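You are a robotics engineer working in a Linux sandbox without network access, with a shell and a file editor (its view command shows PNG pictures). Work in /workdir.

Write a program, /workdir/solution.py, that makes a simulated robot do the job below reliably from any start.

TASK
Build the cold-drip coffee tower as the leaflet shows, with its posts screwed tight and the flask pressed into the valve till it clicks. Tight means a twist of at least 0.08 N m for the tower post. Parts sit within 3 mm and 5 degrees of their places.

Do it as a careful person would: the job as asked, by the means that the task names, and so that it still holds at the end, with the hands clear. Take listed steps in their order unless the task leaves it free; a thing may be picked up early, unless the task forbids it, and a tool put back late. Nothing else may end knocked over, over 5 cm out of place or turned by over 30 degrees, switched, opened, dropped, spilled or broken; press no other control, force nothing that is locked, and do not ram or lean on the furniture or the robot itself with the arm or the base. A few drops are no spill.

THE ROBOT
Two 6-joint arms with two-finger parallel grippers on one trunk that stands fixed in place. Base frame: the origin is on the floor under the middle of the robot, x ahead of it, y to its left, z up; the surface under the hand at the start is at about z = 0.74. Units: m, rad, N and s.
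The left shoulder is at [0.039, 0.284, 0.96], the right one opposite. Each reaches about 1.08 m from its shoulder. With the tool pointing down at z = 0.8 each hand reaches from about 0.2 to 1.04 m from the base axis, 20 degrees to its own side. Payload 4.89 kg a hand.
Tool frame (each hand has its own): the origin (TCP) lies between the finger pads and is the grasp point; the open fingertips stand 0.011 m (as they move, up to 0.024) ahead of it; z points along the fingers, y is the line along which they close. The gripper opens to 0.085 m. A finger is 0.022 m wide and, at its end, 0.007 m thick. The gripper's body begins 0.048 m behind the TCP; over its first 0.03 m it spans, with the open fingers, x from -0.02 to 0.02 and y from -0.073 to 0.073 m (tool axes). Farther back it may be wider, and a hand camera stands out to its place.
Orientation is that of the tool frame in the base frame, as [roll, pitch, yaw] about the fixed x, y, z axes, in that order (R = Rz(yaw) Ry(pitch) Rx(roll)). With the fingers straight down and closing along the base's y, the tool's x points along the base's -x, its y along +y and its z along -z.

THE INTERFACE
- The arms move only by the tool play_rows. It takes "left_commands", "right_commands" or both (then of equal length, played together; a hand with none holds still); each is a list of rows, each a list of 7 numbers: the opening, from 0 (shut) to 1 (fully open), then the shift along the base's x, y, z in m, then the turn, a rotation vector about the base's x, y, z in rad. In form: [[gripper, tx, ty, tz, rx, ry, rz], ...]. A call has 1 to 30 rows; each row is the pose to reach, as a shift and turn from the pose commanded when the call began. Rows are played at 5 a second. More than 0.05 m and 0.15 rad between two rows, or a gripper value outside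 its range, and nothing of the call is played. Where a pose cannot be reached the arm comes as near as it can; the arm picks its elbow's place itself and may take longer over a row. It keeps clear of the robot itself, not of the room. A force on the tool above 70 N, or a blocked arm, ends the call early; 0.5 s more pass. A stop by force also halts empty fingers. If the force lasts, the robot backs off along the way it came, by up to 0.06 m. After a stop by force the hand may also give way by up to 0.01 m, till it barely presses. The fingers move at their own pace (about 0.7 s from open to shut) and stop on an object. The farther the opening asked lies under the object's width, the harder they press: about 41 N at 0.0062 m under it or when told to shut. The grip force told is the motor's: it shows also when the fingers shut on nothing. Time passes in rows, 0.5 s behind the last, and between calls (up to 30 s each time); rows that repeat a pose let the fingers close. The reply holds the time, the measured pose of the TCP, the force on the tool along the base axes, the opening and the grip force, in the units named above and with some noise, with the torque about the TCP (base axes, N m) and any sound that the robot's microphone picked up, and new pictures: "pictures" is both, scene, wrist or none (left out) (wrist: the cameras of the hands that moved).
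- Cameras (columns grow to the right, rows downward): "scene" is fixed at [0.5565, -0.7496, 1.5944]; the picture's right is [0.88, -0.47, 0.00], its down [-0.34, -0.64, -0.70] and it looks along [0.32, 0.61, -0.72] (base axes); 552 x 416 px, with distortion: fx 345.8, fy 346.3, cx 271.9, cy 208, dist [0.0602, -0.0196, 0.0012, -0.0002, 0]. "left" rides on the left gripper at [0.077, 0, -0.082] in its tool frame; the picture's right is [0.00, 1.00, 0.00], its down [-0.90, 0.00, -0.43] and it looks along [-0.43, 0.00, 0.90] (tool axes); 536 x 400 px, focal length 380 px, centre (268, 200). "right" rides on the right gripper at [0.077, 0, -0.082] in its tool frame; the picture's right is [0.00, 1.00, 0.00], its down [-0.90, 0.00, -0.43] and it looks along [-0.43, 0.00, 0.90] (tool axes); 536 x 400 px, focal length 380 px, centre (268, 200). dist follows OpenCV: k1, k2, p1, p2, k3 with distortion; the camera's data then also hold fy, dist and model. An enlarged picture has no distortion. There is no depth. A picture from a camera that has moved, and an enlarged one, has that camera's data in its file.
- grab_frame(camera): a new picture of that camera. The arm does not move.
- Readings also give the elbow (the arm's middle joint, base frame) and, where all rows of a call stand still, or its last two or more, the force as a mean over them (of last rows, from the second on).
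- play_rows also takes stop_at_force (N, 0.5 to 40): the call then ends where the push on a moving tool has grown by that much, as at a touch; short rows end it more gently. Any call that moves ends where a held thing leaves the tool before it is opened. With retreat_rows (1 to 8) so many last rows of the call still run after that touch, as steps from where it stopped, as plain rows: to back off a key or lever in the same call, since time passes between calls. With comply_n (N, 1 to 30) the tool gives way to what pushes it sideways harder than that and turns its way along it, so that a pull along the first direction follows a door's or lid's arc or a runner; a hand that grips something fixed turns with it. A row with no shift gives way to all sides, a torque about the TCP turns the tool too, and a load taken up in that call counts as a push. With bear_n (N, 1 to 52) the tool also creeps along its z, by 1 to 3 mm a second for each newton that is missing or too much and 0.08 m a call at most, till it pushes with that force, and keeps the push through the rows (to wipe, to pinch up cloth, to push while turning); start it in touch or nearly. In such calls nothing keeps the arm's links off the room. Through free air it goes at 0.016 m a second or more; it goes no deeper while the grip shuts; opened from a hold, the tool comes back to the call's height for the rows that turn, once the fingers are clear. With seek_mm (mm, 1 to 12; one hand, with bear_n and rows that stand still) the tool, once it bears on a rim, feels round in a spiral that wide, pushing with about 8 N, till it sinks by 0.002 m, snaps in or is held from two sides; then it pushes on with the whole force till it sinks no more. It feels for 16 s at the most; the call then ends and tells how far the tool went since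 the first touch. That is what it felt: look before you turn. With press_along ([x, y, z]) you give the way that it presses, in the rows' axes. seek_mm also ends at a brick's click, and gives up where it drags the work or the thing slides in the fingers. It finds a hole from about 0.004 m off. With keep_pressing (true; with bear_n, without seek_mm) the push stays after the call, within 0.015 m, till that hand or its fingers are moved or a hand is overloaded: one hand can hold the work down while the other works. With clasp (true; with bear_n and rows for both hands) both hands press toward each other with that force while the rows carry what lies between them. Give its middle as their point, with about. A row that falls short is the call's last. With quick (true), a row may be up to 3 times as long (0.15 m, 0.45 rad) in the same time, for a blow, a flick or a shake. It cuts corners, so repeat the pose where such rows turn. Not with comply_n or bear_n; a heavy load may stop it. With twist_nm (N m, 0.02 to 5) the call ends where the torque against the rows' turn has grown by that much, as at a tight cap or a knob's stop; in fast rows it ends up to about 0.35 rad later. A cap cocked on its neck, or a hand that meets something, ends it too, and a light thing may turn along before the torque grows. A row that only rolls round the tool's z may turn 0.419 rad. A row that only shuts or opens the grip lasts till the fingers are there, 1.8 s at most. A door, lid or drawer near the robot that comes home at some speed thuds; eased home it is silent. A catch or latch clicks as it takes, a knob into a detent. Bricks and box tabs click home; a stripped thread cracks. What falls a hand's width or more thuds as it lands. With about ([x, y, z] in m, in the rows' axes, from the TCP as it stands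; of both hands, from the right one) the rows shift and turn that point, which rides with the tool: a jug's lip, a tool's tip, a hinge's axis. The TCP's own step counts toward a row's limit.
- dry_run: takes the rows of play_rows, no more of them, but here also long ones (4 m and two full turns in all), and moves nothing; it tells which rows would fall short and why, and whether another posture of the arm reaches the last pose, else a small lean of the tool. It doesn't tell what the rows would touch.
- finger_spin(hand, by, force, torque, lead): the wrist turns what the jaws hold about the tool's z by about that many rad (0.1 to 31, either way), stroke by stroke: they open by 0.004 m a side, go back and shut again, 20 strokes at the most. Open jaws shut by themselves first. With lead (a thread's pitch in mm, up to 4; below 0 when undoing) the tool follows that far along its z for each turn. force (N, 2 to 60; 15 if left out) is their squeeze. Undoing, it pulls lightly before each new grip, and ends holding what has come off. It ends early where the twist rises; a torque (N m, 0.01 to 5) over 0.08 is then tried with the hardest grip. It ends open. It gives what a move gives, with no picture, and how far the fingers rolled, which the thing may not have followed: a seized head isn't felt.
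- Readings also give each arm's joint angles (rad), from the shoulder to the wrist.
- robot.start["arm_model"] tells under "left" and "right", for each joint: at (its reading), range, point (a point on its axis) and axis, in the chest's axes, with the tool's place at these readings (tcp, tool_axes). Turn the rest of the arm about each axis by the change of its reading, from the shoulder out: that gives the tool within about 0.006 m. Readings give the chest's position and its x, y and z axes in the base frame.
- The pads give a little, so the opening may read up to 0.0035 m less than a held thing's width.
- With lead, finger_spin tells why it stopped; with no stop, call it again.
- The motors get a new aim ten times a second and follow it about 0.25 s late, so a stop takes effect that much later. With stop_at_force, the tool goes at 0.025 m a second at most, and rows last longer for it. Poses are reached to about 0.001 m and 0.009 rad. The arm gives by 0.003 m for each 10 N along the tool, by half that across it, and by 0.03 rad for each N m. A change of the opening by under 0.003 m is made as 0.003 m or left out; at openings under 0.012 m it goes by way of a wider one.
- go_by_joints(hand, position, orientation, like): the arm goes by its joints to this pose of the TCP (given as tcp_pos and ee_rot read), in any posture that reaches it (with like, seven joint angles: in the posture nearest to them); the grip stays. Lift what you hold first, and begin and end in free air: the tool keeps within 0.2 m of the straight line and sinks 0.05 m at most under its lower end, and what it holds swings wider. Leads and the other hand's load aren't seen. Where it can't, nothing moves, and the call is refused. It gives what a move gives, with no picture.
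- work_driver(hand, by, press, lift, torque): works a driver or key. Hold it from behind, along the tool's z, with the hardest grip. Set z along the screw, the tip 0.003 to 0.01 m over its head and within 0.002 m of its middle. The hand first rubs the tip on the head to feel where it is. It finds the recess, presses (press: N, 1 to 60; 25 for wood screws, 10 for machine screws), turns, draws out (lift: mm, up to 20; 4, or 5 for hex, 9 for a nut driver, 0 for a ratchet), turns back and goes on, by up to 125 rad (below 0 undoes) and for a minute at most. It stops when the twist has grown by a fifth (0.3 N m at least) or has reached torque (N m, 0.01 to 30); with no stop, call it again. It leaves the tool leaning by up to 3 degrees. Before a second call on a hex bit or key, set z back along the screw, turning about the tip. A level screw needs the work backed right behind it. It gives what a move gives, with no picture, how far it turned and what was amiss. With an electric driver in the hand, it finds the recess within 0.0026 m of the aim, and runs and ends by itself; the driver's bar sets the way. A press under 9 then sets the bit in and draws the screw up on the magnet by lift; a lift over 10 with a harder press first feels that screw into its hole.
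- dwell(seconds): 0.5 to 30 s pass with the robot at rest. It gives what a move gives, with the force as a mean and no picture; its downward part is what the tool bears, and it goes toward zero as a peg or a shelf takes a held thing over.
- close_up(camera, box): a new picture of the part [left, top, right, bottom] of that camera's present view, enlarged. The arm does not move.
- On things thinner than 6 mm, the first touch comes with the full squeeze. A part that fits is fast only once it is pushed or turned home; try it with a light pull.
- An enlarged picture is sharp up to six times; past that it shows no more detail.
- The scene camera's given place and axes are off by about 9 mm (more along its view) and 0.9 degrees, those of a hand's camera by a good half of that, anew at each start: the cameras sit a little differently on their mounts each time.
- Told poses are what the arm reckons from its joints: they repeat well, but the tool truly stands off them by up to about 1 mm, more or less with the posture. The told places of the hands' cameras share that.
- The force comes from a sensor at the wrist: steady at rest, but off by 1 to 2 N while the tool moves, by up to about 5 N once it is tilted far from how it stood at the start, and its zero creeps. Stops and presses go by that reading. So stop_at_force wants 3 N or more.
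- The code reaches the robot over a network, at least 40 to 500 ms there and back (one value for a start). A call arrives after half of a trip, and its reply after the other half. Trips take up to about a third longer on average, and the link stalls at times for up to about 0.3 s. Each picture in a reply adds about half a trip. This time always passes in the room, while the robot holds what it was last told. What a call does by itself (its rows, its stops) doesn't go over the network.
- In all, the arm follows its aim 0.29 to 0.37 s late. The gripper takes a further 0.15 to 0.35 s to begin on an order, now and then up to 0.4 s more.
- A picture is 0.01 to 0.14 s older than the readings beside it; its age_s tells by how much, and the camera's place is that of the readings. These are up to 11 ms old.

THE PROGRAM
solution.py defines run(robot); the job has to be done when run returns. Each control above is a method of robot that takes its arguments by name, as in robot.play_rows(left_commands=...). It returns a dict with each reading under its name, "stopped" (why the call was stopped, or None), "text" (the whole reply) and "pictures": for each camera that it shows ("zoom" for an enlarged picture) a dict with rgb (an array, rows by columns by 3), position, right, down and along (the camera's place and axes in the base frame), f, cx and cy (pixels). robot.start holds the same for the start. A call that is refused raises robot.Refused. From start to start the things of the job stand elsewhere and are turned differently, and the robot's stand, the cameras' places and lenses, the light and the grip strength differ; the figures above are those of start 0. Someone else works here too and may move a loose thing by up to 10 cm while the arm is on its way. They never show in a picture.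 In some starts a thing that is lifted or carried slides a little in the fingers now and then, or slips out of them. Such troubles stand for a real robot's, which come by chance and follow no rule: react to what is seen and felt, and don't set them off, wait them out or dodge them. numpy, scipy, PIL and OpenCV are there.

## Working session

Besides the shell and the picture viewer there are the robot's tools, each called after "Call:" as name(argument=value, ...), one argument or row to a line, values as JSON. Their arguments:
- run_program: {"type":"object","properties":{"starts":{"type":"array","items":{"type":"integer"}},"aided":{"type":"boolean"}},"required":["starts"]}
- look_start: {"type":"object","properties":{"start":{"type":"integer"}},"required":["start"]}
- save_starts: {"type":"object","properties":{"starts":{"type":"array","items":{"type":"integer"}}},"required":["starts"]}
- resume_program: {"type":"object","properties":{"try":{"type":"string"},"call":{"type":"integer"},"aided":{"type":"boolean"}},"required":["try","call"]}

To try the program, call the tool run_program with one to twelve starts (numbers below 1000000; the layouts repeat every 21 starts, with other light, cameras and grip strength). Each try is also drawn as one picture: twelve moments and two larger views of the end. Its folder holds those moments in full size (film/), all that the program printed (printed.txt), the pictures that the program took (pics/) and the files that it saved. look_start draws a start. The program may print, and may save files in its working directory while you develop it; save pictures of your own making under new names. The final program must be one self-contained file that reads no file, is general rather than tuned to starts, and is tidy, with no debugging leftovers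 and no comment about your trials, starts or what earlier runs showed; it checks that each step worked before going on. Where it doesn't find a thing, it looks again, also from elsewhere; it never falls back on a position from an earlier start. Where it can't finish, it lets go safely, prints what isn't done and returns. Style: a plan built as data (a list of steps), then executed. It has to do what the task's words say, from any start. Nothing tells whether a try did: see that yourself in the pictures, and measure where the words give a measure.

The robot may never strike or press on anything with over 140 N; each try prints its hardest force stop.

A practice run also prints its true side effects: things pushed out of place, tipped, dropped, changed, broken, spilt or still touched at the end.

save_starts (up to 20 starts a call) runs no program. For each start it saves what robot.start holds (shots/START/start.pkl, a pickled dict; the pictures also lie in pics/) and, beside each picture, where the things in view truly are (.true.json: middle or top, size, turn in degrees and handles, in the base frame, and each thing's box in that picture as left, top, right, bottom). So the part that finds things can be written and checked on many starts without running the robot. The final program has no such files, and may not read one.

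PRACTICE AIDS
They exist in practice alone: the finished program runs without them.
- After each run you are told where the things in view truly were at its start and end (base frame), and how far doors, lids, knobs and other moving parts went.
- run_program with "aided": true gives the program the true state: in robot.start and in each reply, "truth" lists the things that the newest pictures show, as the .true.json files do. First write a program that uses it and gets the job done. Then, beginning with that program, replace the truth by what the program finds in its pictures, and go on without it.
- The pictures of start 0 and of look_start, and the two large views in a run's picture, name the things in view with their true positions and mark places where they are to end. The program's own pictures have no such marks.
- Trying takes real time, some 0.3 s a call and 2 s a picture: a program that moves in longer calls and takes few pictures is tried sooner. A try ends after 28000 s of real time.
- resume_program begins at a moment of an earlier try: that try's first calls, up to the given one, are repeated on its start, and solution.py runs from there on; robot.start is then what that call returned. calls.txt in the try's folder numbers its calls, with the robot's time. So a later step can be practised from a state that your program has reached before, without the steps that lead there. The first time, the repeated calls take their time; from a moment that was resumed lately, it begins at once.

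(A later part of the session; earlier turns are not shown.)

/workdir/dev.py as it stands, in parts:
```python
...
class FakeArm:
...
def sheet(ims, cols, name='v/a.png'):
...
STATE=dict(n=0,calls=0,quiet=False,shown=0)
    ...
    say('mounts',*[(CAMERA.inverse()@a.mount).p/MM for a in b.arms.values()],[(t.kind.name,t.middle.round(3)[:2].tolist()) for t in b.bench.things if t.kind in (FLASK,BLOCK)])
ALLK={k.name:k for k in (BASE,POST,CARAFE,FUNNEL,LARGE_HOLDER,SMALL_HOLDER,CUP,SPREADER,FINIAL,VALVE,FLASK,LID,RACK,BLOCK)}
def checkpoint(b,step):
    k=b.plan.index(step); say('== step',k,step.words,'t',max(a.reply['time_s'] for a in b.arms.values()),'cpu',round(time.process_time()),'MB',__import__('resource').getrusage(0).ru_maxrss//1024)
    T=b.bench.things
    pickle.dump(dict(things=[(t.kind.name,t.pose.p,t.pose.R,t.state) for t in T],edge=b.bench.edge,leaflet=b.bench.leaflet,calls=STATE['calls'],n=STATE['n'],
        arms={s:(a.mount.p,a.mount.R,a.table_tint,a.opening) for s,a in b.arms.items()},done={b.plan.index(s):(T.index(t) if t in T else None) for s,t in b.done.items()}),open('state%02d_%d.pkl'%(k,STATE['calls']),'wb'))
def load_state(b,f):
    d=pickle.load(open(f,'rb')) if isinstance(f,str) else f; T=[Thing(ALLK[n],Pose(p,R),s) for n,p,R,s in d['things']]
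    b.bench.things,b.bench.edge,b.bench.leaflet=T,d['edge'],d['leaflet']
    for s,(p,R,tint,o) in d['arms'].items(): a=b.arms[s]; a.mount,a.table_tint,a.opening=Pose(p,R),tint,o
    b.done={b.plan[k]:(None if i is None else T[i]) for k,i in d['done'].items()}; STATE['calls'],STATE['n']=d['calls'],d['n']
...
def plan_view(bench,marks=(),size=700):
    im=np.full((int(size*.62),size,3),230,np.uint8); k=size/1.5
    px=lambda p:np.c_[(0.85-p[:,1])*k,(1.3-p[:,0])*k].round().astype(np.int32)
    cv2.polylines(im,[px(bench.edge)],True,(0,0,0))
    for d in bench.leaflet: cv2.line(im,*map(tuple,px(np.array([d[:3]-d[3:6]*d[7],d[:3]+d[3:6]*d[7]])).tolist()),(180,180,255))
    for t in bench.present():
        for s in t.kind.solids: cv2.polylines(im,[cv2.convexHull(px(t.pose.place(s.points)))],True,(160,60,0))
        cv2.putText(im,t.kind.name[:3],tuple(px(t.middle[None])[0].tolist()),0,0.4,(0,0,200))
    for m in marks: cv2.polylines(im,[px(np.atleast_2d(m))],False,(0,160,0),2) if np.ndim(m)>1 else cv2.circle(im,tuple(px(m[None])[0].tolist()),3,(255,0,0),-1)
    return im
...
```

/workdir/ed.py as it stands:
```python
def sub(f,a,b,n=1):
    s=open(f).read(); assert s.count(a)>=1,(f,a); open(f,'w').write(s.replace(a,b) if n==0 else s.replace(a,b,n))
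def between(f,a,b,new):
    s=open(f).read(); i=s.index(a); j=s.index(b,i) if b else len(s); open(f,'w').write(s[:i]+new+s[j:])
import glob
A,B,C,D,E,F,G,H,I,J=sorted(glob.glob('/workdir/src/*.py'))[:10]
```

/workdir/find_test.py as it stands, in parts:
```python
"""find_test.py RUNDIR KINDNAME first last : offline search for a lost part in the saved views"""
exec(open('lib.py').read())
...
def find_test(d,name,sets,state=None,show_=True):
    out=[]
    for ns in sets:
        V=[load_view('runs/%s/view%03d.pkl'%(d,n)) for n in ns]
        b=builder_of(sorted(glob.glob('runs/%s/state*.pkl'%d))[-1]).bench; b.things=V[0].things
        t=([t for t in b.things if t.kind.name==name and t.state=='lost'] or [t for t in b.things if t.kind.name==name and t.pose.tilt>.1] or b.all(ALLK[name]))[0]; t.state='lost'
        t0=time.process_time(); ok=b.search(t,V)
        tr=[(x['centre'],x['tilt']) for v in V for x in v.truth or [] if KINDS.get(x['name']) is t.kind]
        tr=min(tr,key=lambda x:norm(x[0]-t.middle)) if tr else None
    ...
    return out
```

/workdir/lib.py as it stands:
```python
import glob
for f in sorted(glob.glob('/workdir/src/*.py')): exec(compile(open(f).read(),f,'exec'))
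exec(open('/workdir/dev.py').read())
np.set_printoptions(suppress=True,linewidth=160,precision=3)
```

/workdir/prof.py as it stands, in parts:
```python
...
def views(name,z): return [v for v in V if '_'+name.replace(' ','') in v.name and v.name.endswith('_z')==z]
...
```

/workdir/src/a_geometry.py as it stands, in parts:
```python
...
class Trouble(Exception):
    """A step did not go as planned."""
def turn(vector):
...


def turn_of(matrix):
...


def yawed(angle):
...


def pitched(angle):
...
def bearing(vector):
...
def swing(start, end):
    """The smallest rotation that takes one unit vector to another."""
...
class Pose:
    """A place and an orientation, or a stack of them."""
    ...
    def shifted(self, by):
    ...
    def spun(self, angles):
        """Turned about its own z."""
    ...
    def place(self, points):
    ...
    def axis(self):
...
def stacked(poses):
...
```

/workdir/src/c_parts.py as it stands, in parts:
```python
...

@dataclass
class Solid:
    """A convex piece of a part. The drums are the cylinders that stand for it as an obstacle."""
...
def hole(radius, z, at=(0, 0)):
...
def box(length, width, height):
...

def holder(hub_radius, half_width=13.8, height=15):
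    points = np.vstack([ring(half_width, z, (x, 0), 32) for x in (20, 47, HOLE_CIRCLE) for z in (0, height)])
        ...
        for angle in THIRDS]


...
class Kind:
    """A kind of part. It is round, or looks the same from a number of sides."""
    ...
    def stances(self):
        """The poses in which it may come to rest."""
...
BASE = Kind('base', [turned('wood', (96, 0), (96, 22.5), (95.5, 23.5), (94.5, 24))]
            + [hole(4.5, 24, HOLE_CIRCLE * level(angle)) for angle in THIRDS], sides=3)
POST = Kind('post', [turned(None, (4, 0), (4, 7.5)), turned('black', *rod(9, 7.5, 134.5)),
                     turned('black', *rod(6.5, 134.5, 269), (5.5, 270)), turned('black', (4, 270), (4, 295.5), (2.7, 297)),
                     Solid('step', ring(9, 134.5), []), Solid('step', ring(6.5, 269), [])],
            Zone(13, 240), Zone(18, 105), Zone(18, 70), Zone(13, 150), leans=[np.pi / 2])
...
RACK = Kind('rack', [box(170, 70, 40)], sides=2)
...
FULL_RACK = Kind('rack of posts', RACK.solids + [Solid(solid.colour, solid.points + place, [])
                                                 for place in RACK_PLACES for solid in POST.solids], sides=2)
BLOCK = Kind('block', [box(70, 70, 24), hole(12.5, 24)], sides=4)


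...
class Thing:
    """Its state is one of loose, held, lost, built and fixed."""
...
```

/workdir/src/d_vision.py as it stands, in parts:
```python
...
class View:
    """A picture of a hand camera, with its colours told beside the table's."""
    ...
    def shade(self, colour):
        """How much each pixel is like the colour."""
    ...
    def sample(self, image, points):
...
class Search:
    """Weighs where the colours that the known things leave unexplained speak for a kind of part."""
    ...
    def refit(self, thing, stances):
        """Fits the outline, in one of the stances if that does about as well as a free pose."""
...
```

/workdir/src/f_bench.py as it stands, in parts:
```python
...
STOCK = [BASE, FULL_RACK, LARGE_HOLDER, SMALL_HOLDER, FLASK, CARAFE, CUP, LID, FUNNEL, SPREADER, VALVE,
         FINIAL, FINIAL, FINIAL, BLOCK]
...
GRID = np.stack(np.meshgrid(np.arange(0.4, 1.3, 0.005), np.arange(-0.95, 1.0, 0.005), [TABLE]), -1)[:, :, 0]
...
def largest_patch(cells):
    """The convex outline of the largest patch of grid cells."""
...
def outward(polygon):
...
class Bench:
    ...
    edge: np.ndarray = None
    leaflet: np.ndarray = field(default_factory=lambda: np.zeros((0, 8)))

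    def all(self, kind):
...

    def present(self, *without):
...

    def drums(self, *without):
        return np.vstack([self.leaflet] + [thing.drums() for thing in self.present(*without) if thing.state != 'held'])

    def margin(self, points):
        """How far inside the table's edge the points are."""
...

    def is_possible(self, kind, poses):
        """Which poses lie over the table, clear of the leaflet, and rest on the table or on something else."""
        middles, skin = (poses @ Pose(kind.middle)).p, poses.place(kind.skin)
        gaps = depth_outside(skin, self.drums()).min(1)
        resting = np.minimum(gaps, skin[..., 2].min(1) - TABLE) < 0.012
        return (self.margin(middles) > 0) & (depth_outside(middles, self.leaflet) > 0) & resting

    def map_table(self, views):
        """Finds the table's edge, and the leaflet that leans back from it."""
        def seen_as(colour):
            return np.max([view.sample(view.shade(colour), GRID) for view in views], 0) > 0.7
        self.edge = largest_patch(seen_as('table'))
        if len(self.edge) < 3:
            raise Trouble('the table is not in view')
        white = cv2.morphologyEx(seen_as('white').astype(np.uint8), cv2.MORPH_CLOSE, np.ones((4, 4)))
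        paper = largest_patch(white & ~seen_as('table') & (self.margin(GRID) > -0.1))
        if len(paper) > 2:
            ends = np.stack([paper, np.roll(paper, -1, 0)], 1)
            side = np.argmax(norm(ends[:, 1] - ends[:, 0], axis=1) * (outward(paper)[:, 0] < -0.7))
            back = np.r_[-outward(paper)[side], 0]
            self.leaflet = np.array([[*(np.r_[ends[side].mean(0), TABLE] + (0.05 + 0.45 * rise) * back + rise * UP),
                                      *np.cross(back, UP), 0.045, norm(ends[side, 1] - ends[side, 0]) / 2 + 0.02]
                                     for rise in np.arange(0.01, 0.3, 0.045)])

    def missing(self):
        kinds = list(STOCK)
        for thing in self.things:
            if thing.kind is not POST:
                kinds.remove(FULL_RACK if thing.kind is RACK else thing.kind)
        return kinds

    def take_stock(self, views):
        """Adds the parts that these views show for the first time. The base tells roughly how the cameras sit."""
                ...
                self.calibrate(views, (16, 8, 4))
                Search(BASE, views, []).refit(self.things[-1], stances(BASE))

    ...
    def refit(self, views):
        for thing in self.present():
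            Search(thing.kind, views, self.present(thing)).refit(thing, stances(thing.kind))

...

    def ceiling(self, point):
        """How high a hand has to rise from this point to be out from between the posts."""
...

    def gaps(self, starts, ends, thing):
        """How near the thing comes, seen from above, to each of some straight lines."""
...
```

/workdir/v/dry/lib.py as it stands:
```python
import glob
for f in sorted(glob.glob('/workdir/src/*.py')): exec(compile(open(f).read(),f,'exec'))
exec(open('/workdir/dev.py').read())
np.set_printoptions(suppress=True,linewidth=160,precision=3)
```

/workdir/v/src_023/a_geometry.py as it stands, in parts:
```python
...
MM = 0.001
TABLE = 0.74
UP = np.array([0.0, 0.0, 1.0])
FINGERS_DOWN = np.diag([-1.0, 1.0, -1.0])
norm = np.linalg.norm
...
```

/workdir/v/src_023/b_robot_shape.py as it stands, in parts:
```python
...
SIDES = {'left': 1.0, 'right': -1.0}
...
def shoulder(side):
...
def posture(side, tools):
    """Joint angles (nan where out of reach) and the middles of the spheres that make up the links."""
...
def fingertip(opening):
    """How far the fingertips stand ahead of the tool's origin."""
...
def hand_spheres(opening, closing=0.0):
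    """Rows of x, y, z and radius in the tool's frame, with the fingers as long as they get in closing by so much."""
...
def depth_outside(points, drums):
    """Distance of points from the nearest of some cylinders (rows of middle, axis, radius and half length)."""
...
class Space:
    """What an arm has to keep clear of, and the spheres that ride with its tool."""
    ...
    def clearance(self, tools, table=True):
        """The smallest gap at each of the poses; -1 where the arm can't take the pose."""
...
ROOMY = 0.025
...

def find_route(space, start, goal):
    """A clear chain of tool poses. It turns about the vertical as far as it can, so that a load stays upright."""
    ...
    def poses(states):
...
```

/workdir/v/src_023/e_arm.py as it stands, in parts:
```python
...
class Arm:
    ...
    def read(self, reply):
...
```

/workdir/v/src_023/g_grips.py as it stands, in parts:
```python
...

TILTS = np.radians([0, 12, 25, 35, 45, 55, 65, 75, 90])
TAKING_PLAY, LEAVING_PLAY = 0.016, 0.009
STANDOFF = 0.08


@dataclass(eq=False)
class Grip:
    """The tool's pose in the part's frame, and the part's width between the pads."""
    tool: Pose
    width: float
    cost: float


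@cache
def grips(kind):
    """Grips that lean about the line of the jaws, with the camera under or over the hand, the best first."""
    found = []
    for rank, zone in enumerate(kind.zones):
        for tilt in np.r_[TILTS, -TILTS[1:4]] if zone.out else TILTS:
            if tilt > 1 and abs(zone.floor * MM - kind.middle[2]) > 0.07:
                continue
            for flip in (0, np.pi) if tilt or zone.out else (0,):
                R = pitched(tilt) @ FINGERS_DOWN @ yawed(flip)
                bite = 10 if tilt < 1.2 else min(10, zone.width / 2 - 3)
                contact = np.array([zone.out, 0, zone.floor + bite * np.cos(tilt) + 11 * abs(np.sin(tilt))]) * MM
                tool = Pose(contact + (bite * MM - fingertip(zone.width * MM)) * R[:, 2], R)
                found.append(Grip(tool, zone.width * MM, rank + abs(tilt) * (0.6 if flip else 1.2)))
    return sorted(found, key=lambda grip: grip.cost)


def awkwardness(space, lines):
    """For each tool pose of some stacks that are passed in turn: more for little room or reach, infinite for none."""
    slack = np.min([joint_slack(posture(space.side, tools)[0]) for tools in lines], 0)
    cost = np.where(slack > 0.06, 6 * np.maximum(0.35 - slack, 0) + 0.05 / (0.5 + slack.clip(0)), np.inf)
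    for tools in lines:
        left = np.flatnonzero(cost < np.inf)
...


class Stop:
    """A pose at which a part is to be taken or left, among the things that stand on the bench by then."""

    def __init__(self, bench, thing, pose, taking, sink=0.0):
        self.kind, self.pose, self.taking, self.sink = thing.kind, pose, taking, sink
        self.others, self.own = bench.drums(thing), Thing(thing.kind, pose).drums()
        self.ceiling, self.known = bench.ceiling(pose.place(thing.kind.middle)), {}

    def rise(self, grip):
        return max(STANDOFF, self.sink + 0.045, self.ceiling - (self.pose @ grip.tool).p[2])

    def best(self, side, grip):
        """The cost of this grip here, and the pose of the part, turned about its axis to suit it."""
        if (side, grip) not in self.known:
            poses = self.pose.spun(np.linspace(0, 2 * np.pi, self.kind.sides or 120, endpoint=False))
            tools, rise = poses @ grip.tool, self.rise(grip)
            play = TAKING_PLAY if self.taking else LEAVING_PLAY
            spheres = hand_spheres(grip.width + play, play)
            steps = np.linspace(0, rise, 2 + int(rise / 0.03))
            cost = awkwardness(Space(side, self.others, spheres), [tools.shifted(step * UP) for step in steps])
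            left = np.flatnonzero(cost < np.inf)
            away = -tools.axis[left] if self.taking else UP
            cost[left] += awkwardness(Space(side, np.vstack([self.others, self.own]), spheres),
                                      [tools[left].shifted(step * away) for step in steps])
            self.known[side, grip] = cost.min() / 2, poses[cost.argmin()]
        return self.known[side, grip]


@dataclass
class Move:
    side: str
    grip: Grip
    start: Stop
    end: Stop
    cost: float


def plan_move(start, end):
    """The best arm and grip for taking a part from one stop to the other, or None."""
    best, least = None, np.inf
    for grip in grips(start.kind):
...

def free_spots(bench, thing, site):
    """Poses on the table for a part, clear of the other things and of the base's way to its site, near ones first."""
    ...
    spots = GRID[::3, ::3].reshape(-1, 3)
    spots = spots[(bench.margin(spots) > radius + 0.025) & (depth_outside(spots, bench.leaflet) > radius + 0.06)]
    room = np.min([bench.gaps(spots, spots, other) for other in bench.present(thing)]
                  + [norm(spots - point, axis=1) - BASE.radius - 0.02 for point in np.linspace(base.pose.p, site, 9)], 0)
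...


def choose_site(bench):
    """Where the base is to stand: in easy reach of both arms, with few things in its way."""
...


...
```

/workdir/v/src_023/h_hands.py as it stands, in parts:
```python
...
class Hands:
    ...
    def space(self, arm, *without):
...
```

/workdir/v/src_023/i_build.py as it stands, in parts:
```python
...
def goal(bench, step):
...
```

View /workdir/v/a.png

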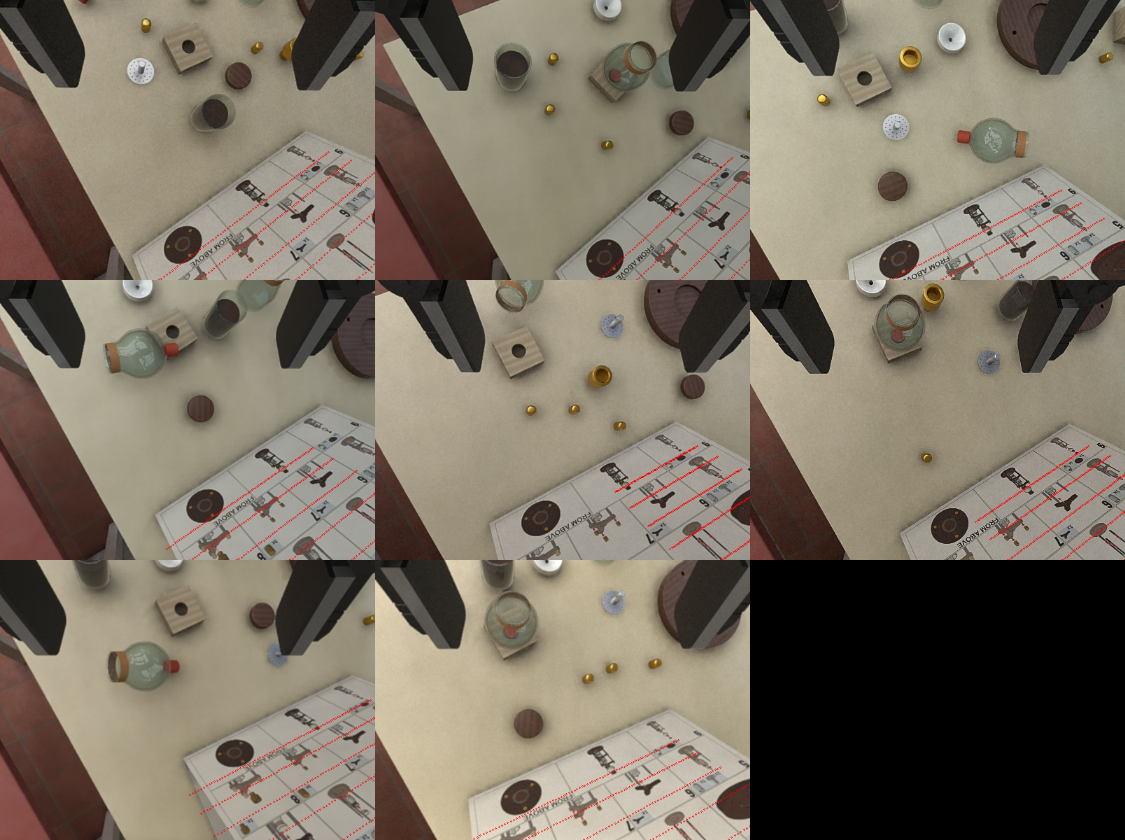

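```bash
cd /workdir; cat > t.py <<'EOF'
exec(open('ed.py').read())
sub(C,"def holder(hub_radius",'''def easel(half_length=215, height=300, lean=0.45):
    """A sheet that leans back along x from its lower edge."""
    face = [(lean * z - 4, y, z) for y in np.linspace(-half_length, half_length, 12) for z in np.linspace(0, height, 8)]
    drums = [[(50 + lean * z) * MM, 0, z * MM, 0, 1, 0, 0.045, (half_length + 10) * MM] for z in range(10, height, 45)]
    return Solid('white', np.array(face + [(170, y, 0) for y in (-half_length, half_length)]) * MM, drums)


def holder(hub_radius''')
sub(C,"BLOCK = Kind('block', [box(70, 70, 24), hole(12.5, 24)], sides=4)","BLOCK = Kind('block', [box(70, 70, 24), hole(12.5, 24)], sides=4)\nLEAFLET = Kind('leaflet', [easel()])")
sub(F,"    leaflet: np.ndarray = field(default_factory=lambda: np.zeros((0, 8)))\n","")
sub(F,"return np.vstack([self.leaflet] + [thing.drums() for thing in self.present(*without) if thing.state != 'held'])",
      "return np.vstack([np.zeros((0, 8))] + [thing.drums() for thing in self.present(*without) if thing.state != 'held'])")
between(F,'    def is_possible(','    def take_stock','''    def is_possible(self, kind, poses):
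        """Which poses lie over the table, outside the known things, and rest on the table or on one of them."""
        middles, skin = (poses @ Pose(kind.middle)).p, poses.place(kind.skin)
        resting = np.minimum(depth_outside(skin, self.drums()), skin[..., 2] - TABLE).min(1) < 0.012
        clear = [depth_outside(middles, leaflet.drums()) > 0.015 for leaflet in self.all(LEAFLET)]
        return np.all([resting, self.margin(middles) > 0] + clear, 0)

    def map_table(self, views):
        """Finds the table's edge, and the leaflet by its lower edge."""
        def seen_as(colour):
            return np.max([view.sample(view.shade(colour), GRID) for view in views], 0) > 0.7
        self.edge = largest_patch(seen_as('table'))
        if len(self.edge) < 3:
            raise Trouble('the table is not in view')
        white = cv2.morphologyEx(seen_as('white').astype(np.uint8), cv2.MORPH_CLOSE, np.ones((4, 4)))
        paper = largest_patch(white & ~seen_as('table') & (self.margin(GRID) > -0.1))
        if len(paper) > 2:
            side = np.argmax(norm(np.roll(paper, -1, 0) - paper, axis=1) * (outward(paper)[:, 0] < -0.7))
            frame = Pose(np.r_[paper[side], TABLE], yawed(bearing(-outward(paper)[side])))
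            back, along = frame.R[:2, :2].T @ (paper - paper[side]).T
            middle = (along[back < 0.04].min() + along[back < 0.04].max()) / 2
            self.things = [thing for thing in self.things if thing.kind is not LEAFLET]
            self.things.append(Thing(LEAFLET, frame @ Pose(np.array([0, middle, 0])), 'fixed'))

    def missing(self):
        kinds = list(STOCK)
        for thing in self.things:
            if thing.kind not in (POST, LEAFLET):
                kinds.remove(FULL_RACK if thing.kind is RACK else thing.kind)
        return kinds

''')
sub(F,"Which poses lie over the table, outside the known things, and rest on the table or on one of them.","Which poses lie over the table, clear of the leaflet, and rest on the table or on something else.")
sub(F,"""        for thing in self.present():
            Search(thing.kind, views""","""        for thing in self.present(*self.all(LEAFLET)):
            Search(thing.kind, views""")
sub(F,"Search(BASE, views, []).refit(self.things[-1], stances(BASE))","search.refit(self.things[-1], stances(BASE))")
sub(G,"    spots = spots[(bench.margin(spots) > radius + 0.025) & (depth_outside(spots, bench.leaflet) > radius + 0.06)]\n","    spots = spots[bench.margin(spots) > radius + 0.025]\n")
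sub('dev.py',"leaflet=b.bench.leaflet,","")
sub('dev.py',"LID,RACK,BLOCK)}","LID,RACK,BLOCK,LEAFLET)}")
sub('dev.py',"    b.bench.things,b.bench.edge,b.bench.leaflet=T,d['edge'],d['leaflet']\n","""    b.bench.things,b.bench.edge=T,d['edge']
    if len(d.get('leaflet',())):
        l=d['leaflet'][0]; back=np.cross(UP,l[3:6]); T.append(Thing(LEAFLET,Pose(l[:3]-0.01*UP-0.0545*back,yawed(bearing(back))),'fixed'))
""")
sub('dev.py',"    for d in bench.leaflet: cv2.line(im,*map(tuple,px(np.array([d[:3]-d[3:6]*d[7],d[:3]+d[3:6]*d[7]])).tolist()),(180,180,255))\n","")
sub('find_test.py',"b.things=V[0].things","b.things=V[0].things+[l for l in b.all(LEAFLET) if not any(t.kind is LEAFLET for t in V[0].things)]")
EOF
python3 t.py; cat > t.py <<'EOF'
exec(open('find_test.py').read())
find_test('023_start1','funnel',[range(57,k) for k in (59,61,67,71)])
EOF
python3 t.py & python3 survey_test.py 023_start6 023_start4 023_start1 023_start7; wait
```

```text
023_start1 [57, 58] True [0.836 0.34  0.754] tilt 33.0 true ([0.839, 0.35, 0.751], 0) 1.9s
023_start1 [57, 58, 59, 60] False [ 0.713 -0.02   0.861] tilt 0.0 true ([0.839, 0.35, 0.751], 0) 2.3s
023_start1 [57, 58, 59, 60, 61, 62, 63, 64, 65, 66] True [0.839 0.351 0.751] tilt 0.0 true ([0.839, 0.35, 0.751], 0) 6.3s
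023_start1 [57, 58, 59, 60, 61, 62, 63, 64, 65, 66, 67, 68, 69, 70] True [0.839 0.351 0.751] tilt 0.0 true ([0.839, 0.35, 0.751], 0) 8.4s
023_start6 missing [] [] cpu 37 MB 298
   ; flask [-0.5 -0.2  0.8] tilt 65.0/66.0
023_start4 missing ['finial'] ['finial'] cpu 41 MB 298
   ; flask [ 0.4 -0.3  0.8] tilt 65.0/65.8
023_start1 missing [] [] cpu 34 MB 298
   ; flask [0.9 0.2 0. ] tilt 0.0/0.0
023_start7 missing [] [] cpu 32 MB 298
   ; flask [0.6 0.3 0. ] tilt 0.0/0.0
```

```bash
cd /workdir; cat > t.py <<'EOF'
exec(open('lib.py').read())
d='023_start4'; arms={s:FakeArm(s) for s in SIDES}; views=[]
for n in range(1,9):
    k=pickle.load(open('runs/%s/view%03d.pkl'%(d,n),'rb')); a=arms[k['side']]; a.pose=Pose(k['tcp'],k['R']); a.width=k['width']; views.append(View(a,k['pic']))
b=Bench(); b.map_table(views); STATE['tell']=True; b.take_stock(views)
print([(t['name'],t['centre']) for t in k['truth'] if 'fin' in t['name']],b.all(LEAFLET)[0].pose.p)
EOF
python3 t.py
```

```text
   cand 0.7 [0.798 0.013 0.752] 0.0 score 0.66 support 0.52 785
   cand 0.52 [0.798 0.012 0.752] 0.0 score 0.66 support 0.45 742
   cand 0.41 [0.798 0.013 0.752] 0.0 score 0.64 support 0.46 750
   cand 0.41 [ 0.793 -0.003  0.752] 0.0 score 0.66 support 0.48 753
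   cand 0.37 [0.798 0.012 0.752] 0.0 score 0.66 support 0.42 786
   cand 0.61 [0.902 0.29  0.891] 0.0 score 0.69 support 0.89 876
   cand 0.52 [0.902 0.29  0.891] 0.0 score 0.69 support 0.89 869
   cand 0.65 [0.642 0.256 0.747] 0.0 score 0.75 support 0.99 304
   cand 0.61 [0.682 0.47  0.748] 0.0 score 0.78 support 1.00 157
   cand 0.71 [ 0.632 -0.312  0.782] 65.0 score 0.71 support 0.72 271
   cand 0.52 [ 0.631 -0.311  0.782] 83.0 score 0.57 support 0.48 263
   cand 0.5 [ 0.626 -0.319  0.808] 0.0 score 0.50 support 0.19 270
   cand 0.48 [ 0.635 -0.315  0.783] 70.0 score 0.45 support 0.30 263
   cand 0.42 [ 0.629 -0.322  0.808] 0.0 score 0.49 support 0.19 273
   cand 0.46 [ 0.609 -0.141  0.79 ] 0.0 score 0.43 support 0.69 245
   cand 0.25 [ 0.609 -0.141  0.79 ] 0.0 score 0.38 support 0.66 247
   cand 0.5 [ 0.636 -0.451  0.789] 0.0 score 0.44 support 0.70 115
   cand 0.32 [ 1.006 -0.468  0.789] 0.0 score 0.23 support 0.21 160
   cand 0.31 [ 0.636 -0.451  0.789] 0.0 score 0.44 support 0.71 116
   cand 0.27 [ 1.193 -0.234  0.789] 0.0 score 0.31 support 0.00 6
   cand 0.27 [ 0.612 -0.15   0.789] 0.0 score 0.27 support 0.10 242
   cand 0.9 [ 0.956 -0.071  0.75 ] 0.0 score 0.90 support 1.00 84
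   cand 0.89 [0.614 0.087 0.751] 0.0 score 0.89 support 0.91 129
   cand 0.79 [ 1.019 -0.379  0.751] 0.0 score 0.79 support 0.25 72
   cand 0.77 [ 1.013 -0.535  0.751] 0.0 score 0.78 support 0.36 55
   cand 0.73 [ 1.019 -0.379  0.751] 0.0 score 0.79 support 0.25 72
   cand 0.72 [ 1.02  -0.37   0.751] 0.0 score 0.78 support 0.35 72
   cand 0.91 [ 0.766 -0.17   0.762] 0.0 score 0.88 support 1.00 154
   cand 0.8 [ 1.02  -0.371  0.762] 0.0 score 0.78 support 0.41 81
   cand 0.78 [ 1.022 -0.371  0.762] 0.0 score 0.79 support 0.38 81
   cand 0.77 [ 1.012 -0.54   0.762] 0.0 score 0.77 support 0.36 56
   cand 0.75 [ 1.02  -0.371  0.762] 0.0 score 0.79 support 0.43 82
   cand 0.83 [ 0.848 -0.261  0.766] 0.0 score 0.82 support 0.92 119
   cand 0.89 [ 0.88  -0.326  0.752] 0.0 score 0.89 support 0.96 97
   cand 0.84 [ 0.844 -0.4    0.752] 0.0 score 0.83 support 0.85 53
   cand 0.83 [ 0.952 -0.258  0.752] 0.0 score 0.00 support 0.98 44
   cand 0.84 [ 0.844 -0.4    0.752] 0.0 score 0.83 support 0.85 53
   cand 0.83 [ 0.952 -0.258  0.752] 0.0 score 0.00 support 0.98 44
   cand 0.8 [ 0.74  -0.37   0.752] 0.0 score 0.79 support 0.93 215
[('brass finial', [0.951, -0.258, 0.751]), ('brass finial', [0.844, -0.4, 0.751]), ('brass finial', [0.88, -0.326, 0.751])] [ 1.095 -0.093  0.74 ]
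```

```bash
cd /workdir; rm -f v/a.png; cat > leaf_test.py <<'EOF'
exec(open('lib.py').read())
import sys
ims=[]
for d in sys.argv[1:]:
    arms={s:FakeArm(s) for s in SIDES}; views=[]
    for n in range(1,9):
        k=pickle.load(open('runs/%s/view%03d.pkl'%(d,n),'rb')); a=arms[k['side']]; a.pose=Pose(k['tcp'],k['R']); a.width=k['width']; views.append(View(a,k['pic']))
    b=Bench(); b.map_table(views); l=b.all(LEAFLET)[0]
    seen=lambda c:np.max([v.sample(v.shade(c),GRID) for v in views],0)>0.7
    im=np.dstack([seen('white')*255,seen('table')*120,seen('table')*0]).astype(np.uint8)
    for p in l.pose.place(np.c_[np.zeros(90),np.linspace(-.215,.215,90),np.zeros(90)]):
        i,j=int((p[1]+.95)/.005),int((p[0]-.4)/.005)
        if 0<=i<im.shape[0] and j<im.shape[1]: im[i,j]=(0,255,255)
    ims.append(cv2.resize(im.transpose(1,0,2)[::-1,::-1],None,fx=1.4,fy=1.4,interpolation=0)); print(d,l.pose.p,np.degrees(l.pose.yaw).round())
sheet(ims,2)
EOF
python3 leaf_test.py 023_start{0,1,2,3,4,5,6,7}
```

```text
023_start0 [ 1.02 -0.33  0.74] 4.0
023_start1 [ 1.074 -0.271  0.74 ] 9.0
023_start2 [ 1.039 -0.387  0.74 ] -3.0
023_start3 [ 1.04  -0.272  0.74 ] 1.0
023_start4 [ 1.095 -0.093  0.74 ] -41.0
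023_start5 [ 1.053 -0.3    0.74 ] -2.0
023_start6 [ 1.013 -0.184  0.74 ] -5.0
023_start7 [ 0.995 -0.372  0.74 ] -7.0
```

View /workdir/v/a.png

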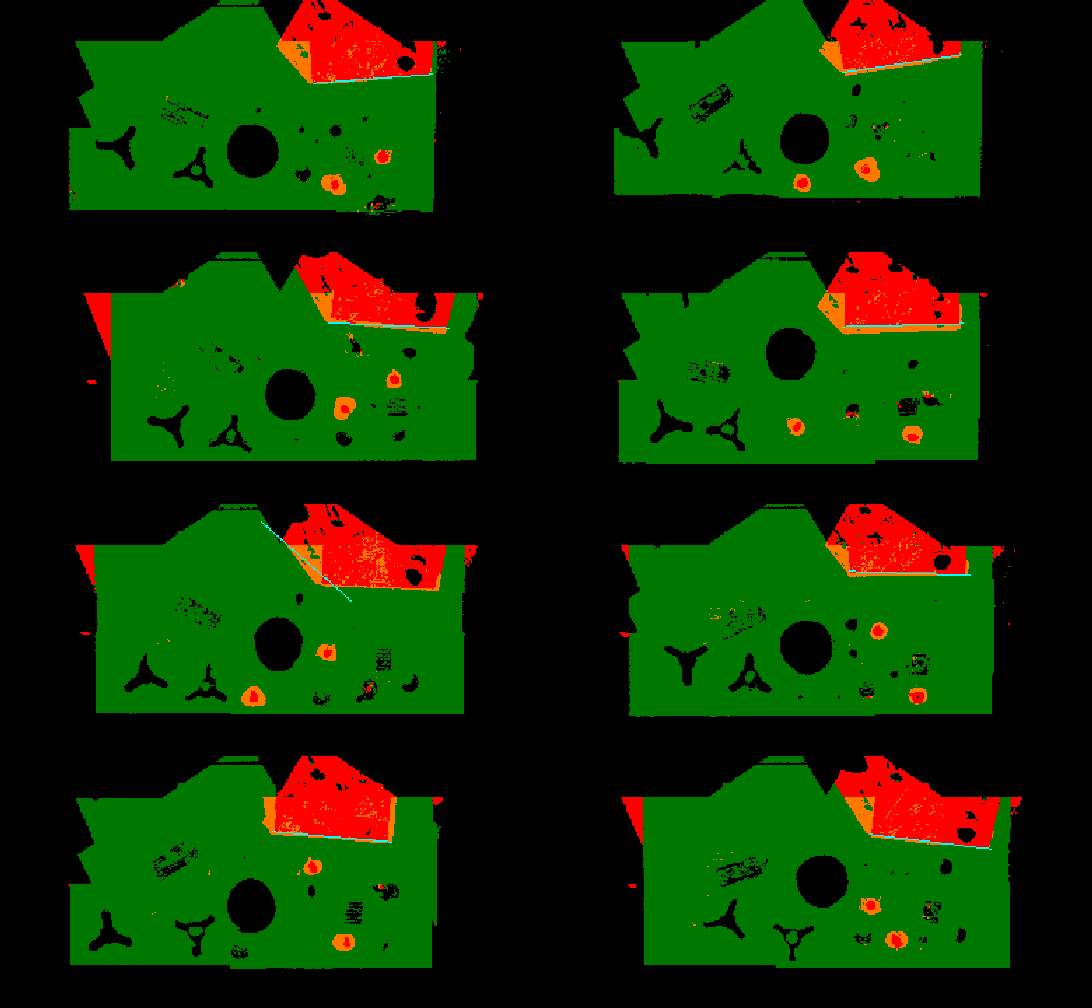

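```bash
cd /workdir; cat > t.py <<'EOF'
exec(open('ed.py').read())
between(F,"        def seen_as(colour):","        if len(paper) > 2:",'''        table, white = (np.array([view.sample(view.shade(colour), GRID) for view in views]) > 0.7
                        for colour in ('table', 'white'))
        self.edge = largest_patch(table.any(0))
        if len(self.edge) < 3:
            raise Trouble('the table is not in view')
        paper = (white.sum(0) > 2 * (table & ~white).sum(0)) & (self.margin(GRID) > -0.1)
        paper = largest_patch(cv2.morphologyEx(paper.astype(np.uint8), cv2.MORPH_CLOSE, np.ones((4, 4))))
''')
sub(F,"[:, 0] < -0.7))","[:, 0] < -0.85))")

# ---- routes: low and away from the edge
between(B,"def find_route(",None,'''def find_route(space, start, goal, risk=None):
    """A clear chain of tool poses. It turns about the vertical as far as it can, so that a load stays upright.

    The risk, if given, tells how much each place counts for a metre of the way.
    """
    change = goal.R @ start.R.T
    lean = turn_of(swing(change.T @ UP, UP))
    twist = turn_of(change @ turn(lean).T)[2]
    ends = stacked([start, goal])
    joints = posture(space.side, ends)[0]
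    wanted = SIDES[space.side] * np.nan_to_num(np.diff(joints[:, 5] - joints[:, 0])[0])
    twists = sorted(twist + 2 * np.pi * np.arange(-1, 2), key=lambda angle: abs(angle - wanted))
    for twist in twists[:1 + (norm(lean) > 1)]:
        route = Roadmap(space, ends, twist, lean).route(risk)
        if route:
            return route
    raise Trouble('no clear way for the %s arm' % space.side)


class Roadmap:
    """Ways between two tool poses. A state is the tool's place and the share of the turn that is done."""

    def __init__(self, space, ends, twist, lean):
        self.space, self.ends, self.twist, self.lean = space, ends, twist, lean
        self.scale = np.array([1, 1, 1, 0.08 * (abs(twist) + norm(lean))])
        self.end_gaps, self.room = space.clearance(ends), ROOMY

    def poses(self, states):
        return Pose(states[:, :3], yawed(states[:, 3] * self.twist) @ turn(states[:, 3:] * self.lean) @ self.ends.R[0])

    def is_clear(self, states):
        need = np.full(len(states), self.room)
        for end, gap in zip(self.ends.p, self.end_gaps):
            need = np.minimum(need, max(gap - 0.002, -0.004) + 0.2 * norm(states[:, :3] - end, axis=1))
        return self.space.clearance(self.poses(states)) >= need

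    def between(self, a, b):
        count = int(max(norm(b[:3] - a[:3]) / 0.012, abs(b[3] - a[3]) * self.scale[3] / 0.008)) + 1
        return np.linspace(a, b, count + 1)[1:]

    def is_open(self, a, b):
        return self.is_clear(self.between(a, b)).all()

    def waypoints(self, spread, random):
        """States above the two ends and the line between them, and all around."""
        low, high = self.ends.p.min(0), self.ends.p.max(0)
        line = [[*place[:2], low[2] + rise, share] for place in np.linspace(*self.ends.p, 6) for share in (0, 0.5, 1)
                for rise in (0, 0.04, 0.1, 0.2, high[2] - low[2] + 0.03, high[2] - low[2] + 0.15)]
        cloud = random.uniform([*(low - spread), -0.2], [*(high + spread), 1.2], (250, 4))
        cloud[:, 2:] = cloud[:, 2:].clip([low[2], 0], [np.inf, 1])
        states = np.vstack([line, cloud[(cloud[:, 0] > 0.42) & (cloud[:, 0] < max(0.95, high[0]))]])
        return states[self.is_clear(states)][:200]

    def route(self, risk):
        ends, random = np.c_[self.ends.p, [0, 1]], np.random.default_rng(0)
        if not risk and self.is_open(*ends):
            return self.poses(np.vstack([ends[0], self.between(*ends)]))
        for spread, self.room in ((0.08, ROOMY), (0.2, ROOMY), (0.1, 0.012), (0.3, 0.007)):
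            nodes = np.vstack([ends, self.waypoints(spread, random)])
            weights = risk(nodes[:, :3]) if risk else np.ones(len(nodes))
            costs = norm((nodes[:, None] - nodes) * self.scale, axis=-1) * (weights[:, None] + weights) / 2 + 0.02
            way = cheapest_chain(costs, lambda i, j: self.is_open(nodes[i], nodes[j]))
            if way:
                return self.poses(np.vstack([ends[0]] + [self.between(*nodes[[i, j]]) for i, j in zip(way, way[1:])]))
        return None


def cheapest_chain(costs, is_open, budget=600):
    """A* from node 0 to node 1 over all links, which are only checked when they are needed."""
    to_go = costs[:, 1] * (np.arange(len(costs)) != 1)
    for _ in range(3):
        to_go = (costs + to_go).min(1).clip(None, to_go)
    queue, came_from = [(0.0, 0.0, 0, None)], {}
    while queue and budget:
        _, so_far, node, before = heapq.heappop(queue)
        if node in came_from:
            continue
        if before is not None:
            budget -= 1
            if not is_open(before, node):
                continue
        came_from[node] = before
        if node == 1:
            way = [1]
            while way[0]:
                way.insert(0, came_from[way[0]])
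            return way
        for other in set(range(len(costs))) - set(came_from):
            total = so_far + costs[node, other]
            heapq.heappush(queue, (total + 1.2 * to_go[other], total, other, node))
    return None

''')

# ---- grips
between(G,"TILTS =","def awkwardness",'''TILTS = np.radians([0, 12, 25, 35, 45, 55, 65, 75, 90])
FROM_BELOW = np.radians([105, 115, 125, 135])
TIPPING = np.radians(60)
TAKING_PLAY, LEAVING_PLAY = 0.016, 0.009
STANDOFF, LONGEST_LEVER = 0.08, 0.08


@dataclass(eq=False)
class Grip:
    """The tool's pose in the part's frame, and the part's width between the pads."""
    tool: Pose
    width: float
    cost: float


def grip_in(kind, zone, tilt, flip):
    """The pads' corners stay above the zone's floor, and off the table when the part lies or is upside down."""
    along, across = abs(np.cos(tilt)), abs(np.sin(tilt))
    bite = 10 if tilt < 0.9 else np.clip((zone.width / 2 - 2.5 - 11 * along) / across, 3, 10)
    corner = bite * along + 11 * across
    height = kind.height / MM - 2.5 - corner if tilt in FROM_BELOW else zone.floor + corner
    R = pitched(tilt) @ FINGERS_DOWN @ yawed(flip)
    tool = Pose(np.array([zone.out, 0, height]) * MM + (bite * MM - fingertip(zone.width * MM)) * R[:, 2], R)
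    return Grip(tool, zone.width * MM, kind.zones.index(zone) / 2 + abs(tilt) * (0.6 if flip else 1.2) + (10 - bite) / 5)


@cache
def grips(kind):
    """Grips that lean about the line of the jaws, with the camera under or over the hand, the best first."""
    tilts = np.r_[TILTS, -TILTS[1:4] if kind.sides else [] if kind is POST else FROM_BELOW]
    return sorted((grip_in(kind, zone, tilt, flip) for zone in kind.zones for tilt in tilts
                   for flip in ((0, np.pi) if tilt or kind.sides else (0,))), key=lambda grip: grip.cost)


''')
between(G,"class Stop:","@dataclass\nclass Move",'''class Stop:
    """A pose at which a part is to be taken or left, among the things that stand on the bench by then."""

    def __init__(self, bench, thing, pose, taking, sink=0.0):
        self.kind, self.pose, self.taking, self.sink = thing.kind, pose, taking, sink
        self.others, self.own = bench.drums(thing), Thing(thing.kind, pose).drums()
        self.ceiling, self.known = bench.ceiling(pose.place(thing.kind.middle)), {}

    def rise(self, grip):
        """How far off the hand begins to come in, and ends going out."""
        return max(STANDOFF, self.sink + 0.045, self.ceiling - (self.pose @ grip.tool).p[2])

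    def lift(self, grip):
        """How far above this pose the part is carried: no higher than clears what it stands on or in."""
        if not self.sink and self.ceiling == TABLE:
            for lift in (0.032, 0.055):
                if depth_outside(self.pose.shifted(lift * UP).place(self.kind.points), self.others).min() > 0.015:
                    return lift
        return self.rise(grip)

    def best(self, side, grip):
        """The cost of this grip here, and the pose of the part, turned about its axis to suit it."""
        if (side, grip) not in self.known:
            poses = self.pose.spun(np.linspace(0, 2 * np.pi, self.kind.sides or 120, endpoint=False))
            tools, rise = poses @ grip.tool, self.rise(grip)
            play = TAKING_PLAY if self.taking else LEAVING_PLAY
            spheres = hand_spheres(grip.width + play, play)
            steps = np.linspace(0, rise, 2 + int(rise / 0.03))
            cost = awkwardness(Space(side, self.others, spheres), [tools.shifted(step * UP) for step in steps])
            cost[norm((tools.p - self.pose.place(self.kind.middle))[:, :2], axis=1) > LONGEST_LEVER] = np.inf
            cost += 6 * np.abs(tools.R[:, 2, 1])
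            left = np.flatnonzero(cost < np.inf)
            away = -tools.axis[left] if self.taking else UP
            cost[left] += awkwardness(Space(side, np.vstack([self.others, self.own]), spheres),
                                      [tools[left].shifted(step * away) for step in steps])
            self.known[side, grip] = cost.min() / 2, poses[cost.argmin()]
        return self.known[side, grip]


''')
between(G,"def free_spots(","def choose_site",'''def ways_to_leave(thing):
    """Poses about the origin. A part that is upside down is left leaning, from where it drops onto its foot."""
    kind = thing.kind
    if kind.leans:
        rest = kind.stances[0]
    else:
        rest = kind.resting(TIPPING if thing.pose.tilt > 2.4 else 0)
    rest = rest.shifted(-rest.place(kind.middle) * [1, 1, 0])
    headings = np.radians([0, 45, -45, 180, 90, -90, 135, -135]) if rest.tilt else [0]
    return [Pose(np.zeros(3), yawed(heading)) @ rest for heading in headings]


def free_spots(bench, thing, site):
    """Poses on the table for a part, clear of the other things and of the base's way to its site, near ones first."""
    ways, base = ways_to_leave(thing), bench.all(BASE)[0]
    radius = norm(ways[0].place(thing.kind.points)[:, :2], axis=1).max()
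    spots = GRID[::3, ::3].reshape(-1, 3)
    spots = spots[bench.margin(spots) > radius + 0.025]
    room = np.min([bench.gaps(spots, spots, other) for other in bench.present(thing)]
                  + [norm(spots - point, axis=1) - BASE.radius - 0.02 for point in np.linspace(base.pose.p, site, 9)], 0)
    room -= radius
    far = np.min([norm((spots - shoulder(side))[:, :2], axis=1) for side in SIDES], 0)
    cost = norm(spots - thing.middle, axis=1) + 8 * np.maximum(0.055 - room, 0) + 3 * np.maximum(far - 0.8, 0)
    cost += 2 * np.maximum(0.1 - bench.margin(spots), 0)
    cost[room < 0.015] = np.inf
    for _ in range(20 if len(ways) == 1 else 6):
        if cost.min() == np.inf:
            return
        spot = spots[cost.argmin()]
        cost[norm(spots - spot, axis=1) < 0.06] = np.inf
        heading = yawed(bearing(spot - min(map(shoulder, SIDES), key=lambda joint: norm(spot - joint))))
        yield from (Pose(spot * [1, 1, 0], heading) @ way for way in ways)


''')
sub(F,"    def ceiling(",'''    def risk(self, low):
        """For a route with a load: a fall does more harm from higher up, and near the table's edge."""
        return lambda places: 1 + 20 * (places[:, 2] - low) + 20 * np.maximum(0.15 - self.margin(places), 0)

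    def ceiling(''')
EOF
python3 t.py; python3 leaf_test.py 023_start{0,1,2,3,4,5,6,7} 022_start3 020_start2
```

```text
023_start0 [ 1.025 -0.322  0.74 ] 4.0
023_start1 [ 1.074 -0.268  0.74 ] 7.0
023_start2 [ 1.045 -0.385  0.74 ] -3.0
023_start3 [ 1.034 -0.266  0.74 ] 4.0
023_start4 [ 1.01  -0.348  0.74 ] -1.0
023_start5 [ 1.05  -0.288  0.74 ] 0.0
023_start6 [ 1.018 -0.177  0.74 ] -5.0
023_start7 [ 0.999 -0.369  0.74 ] -7.0
022_start3 [ 1.037 -0.263  0.74 ] 4.0
020_start2 [ 1.042 -0.385  0.74 ] -3.0
```

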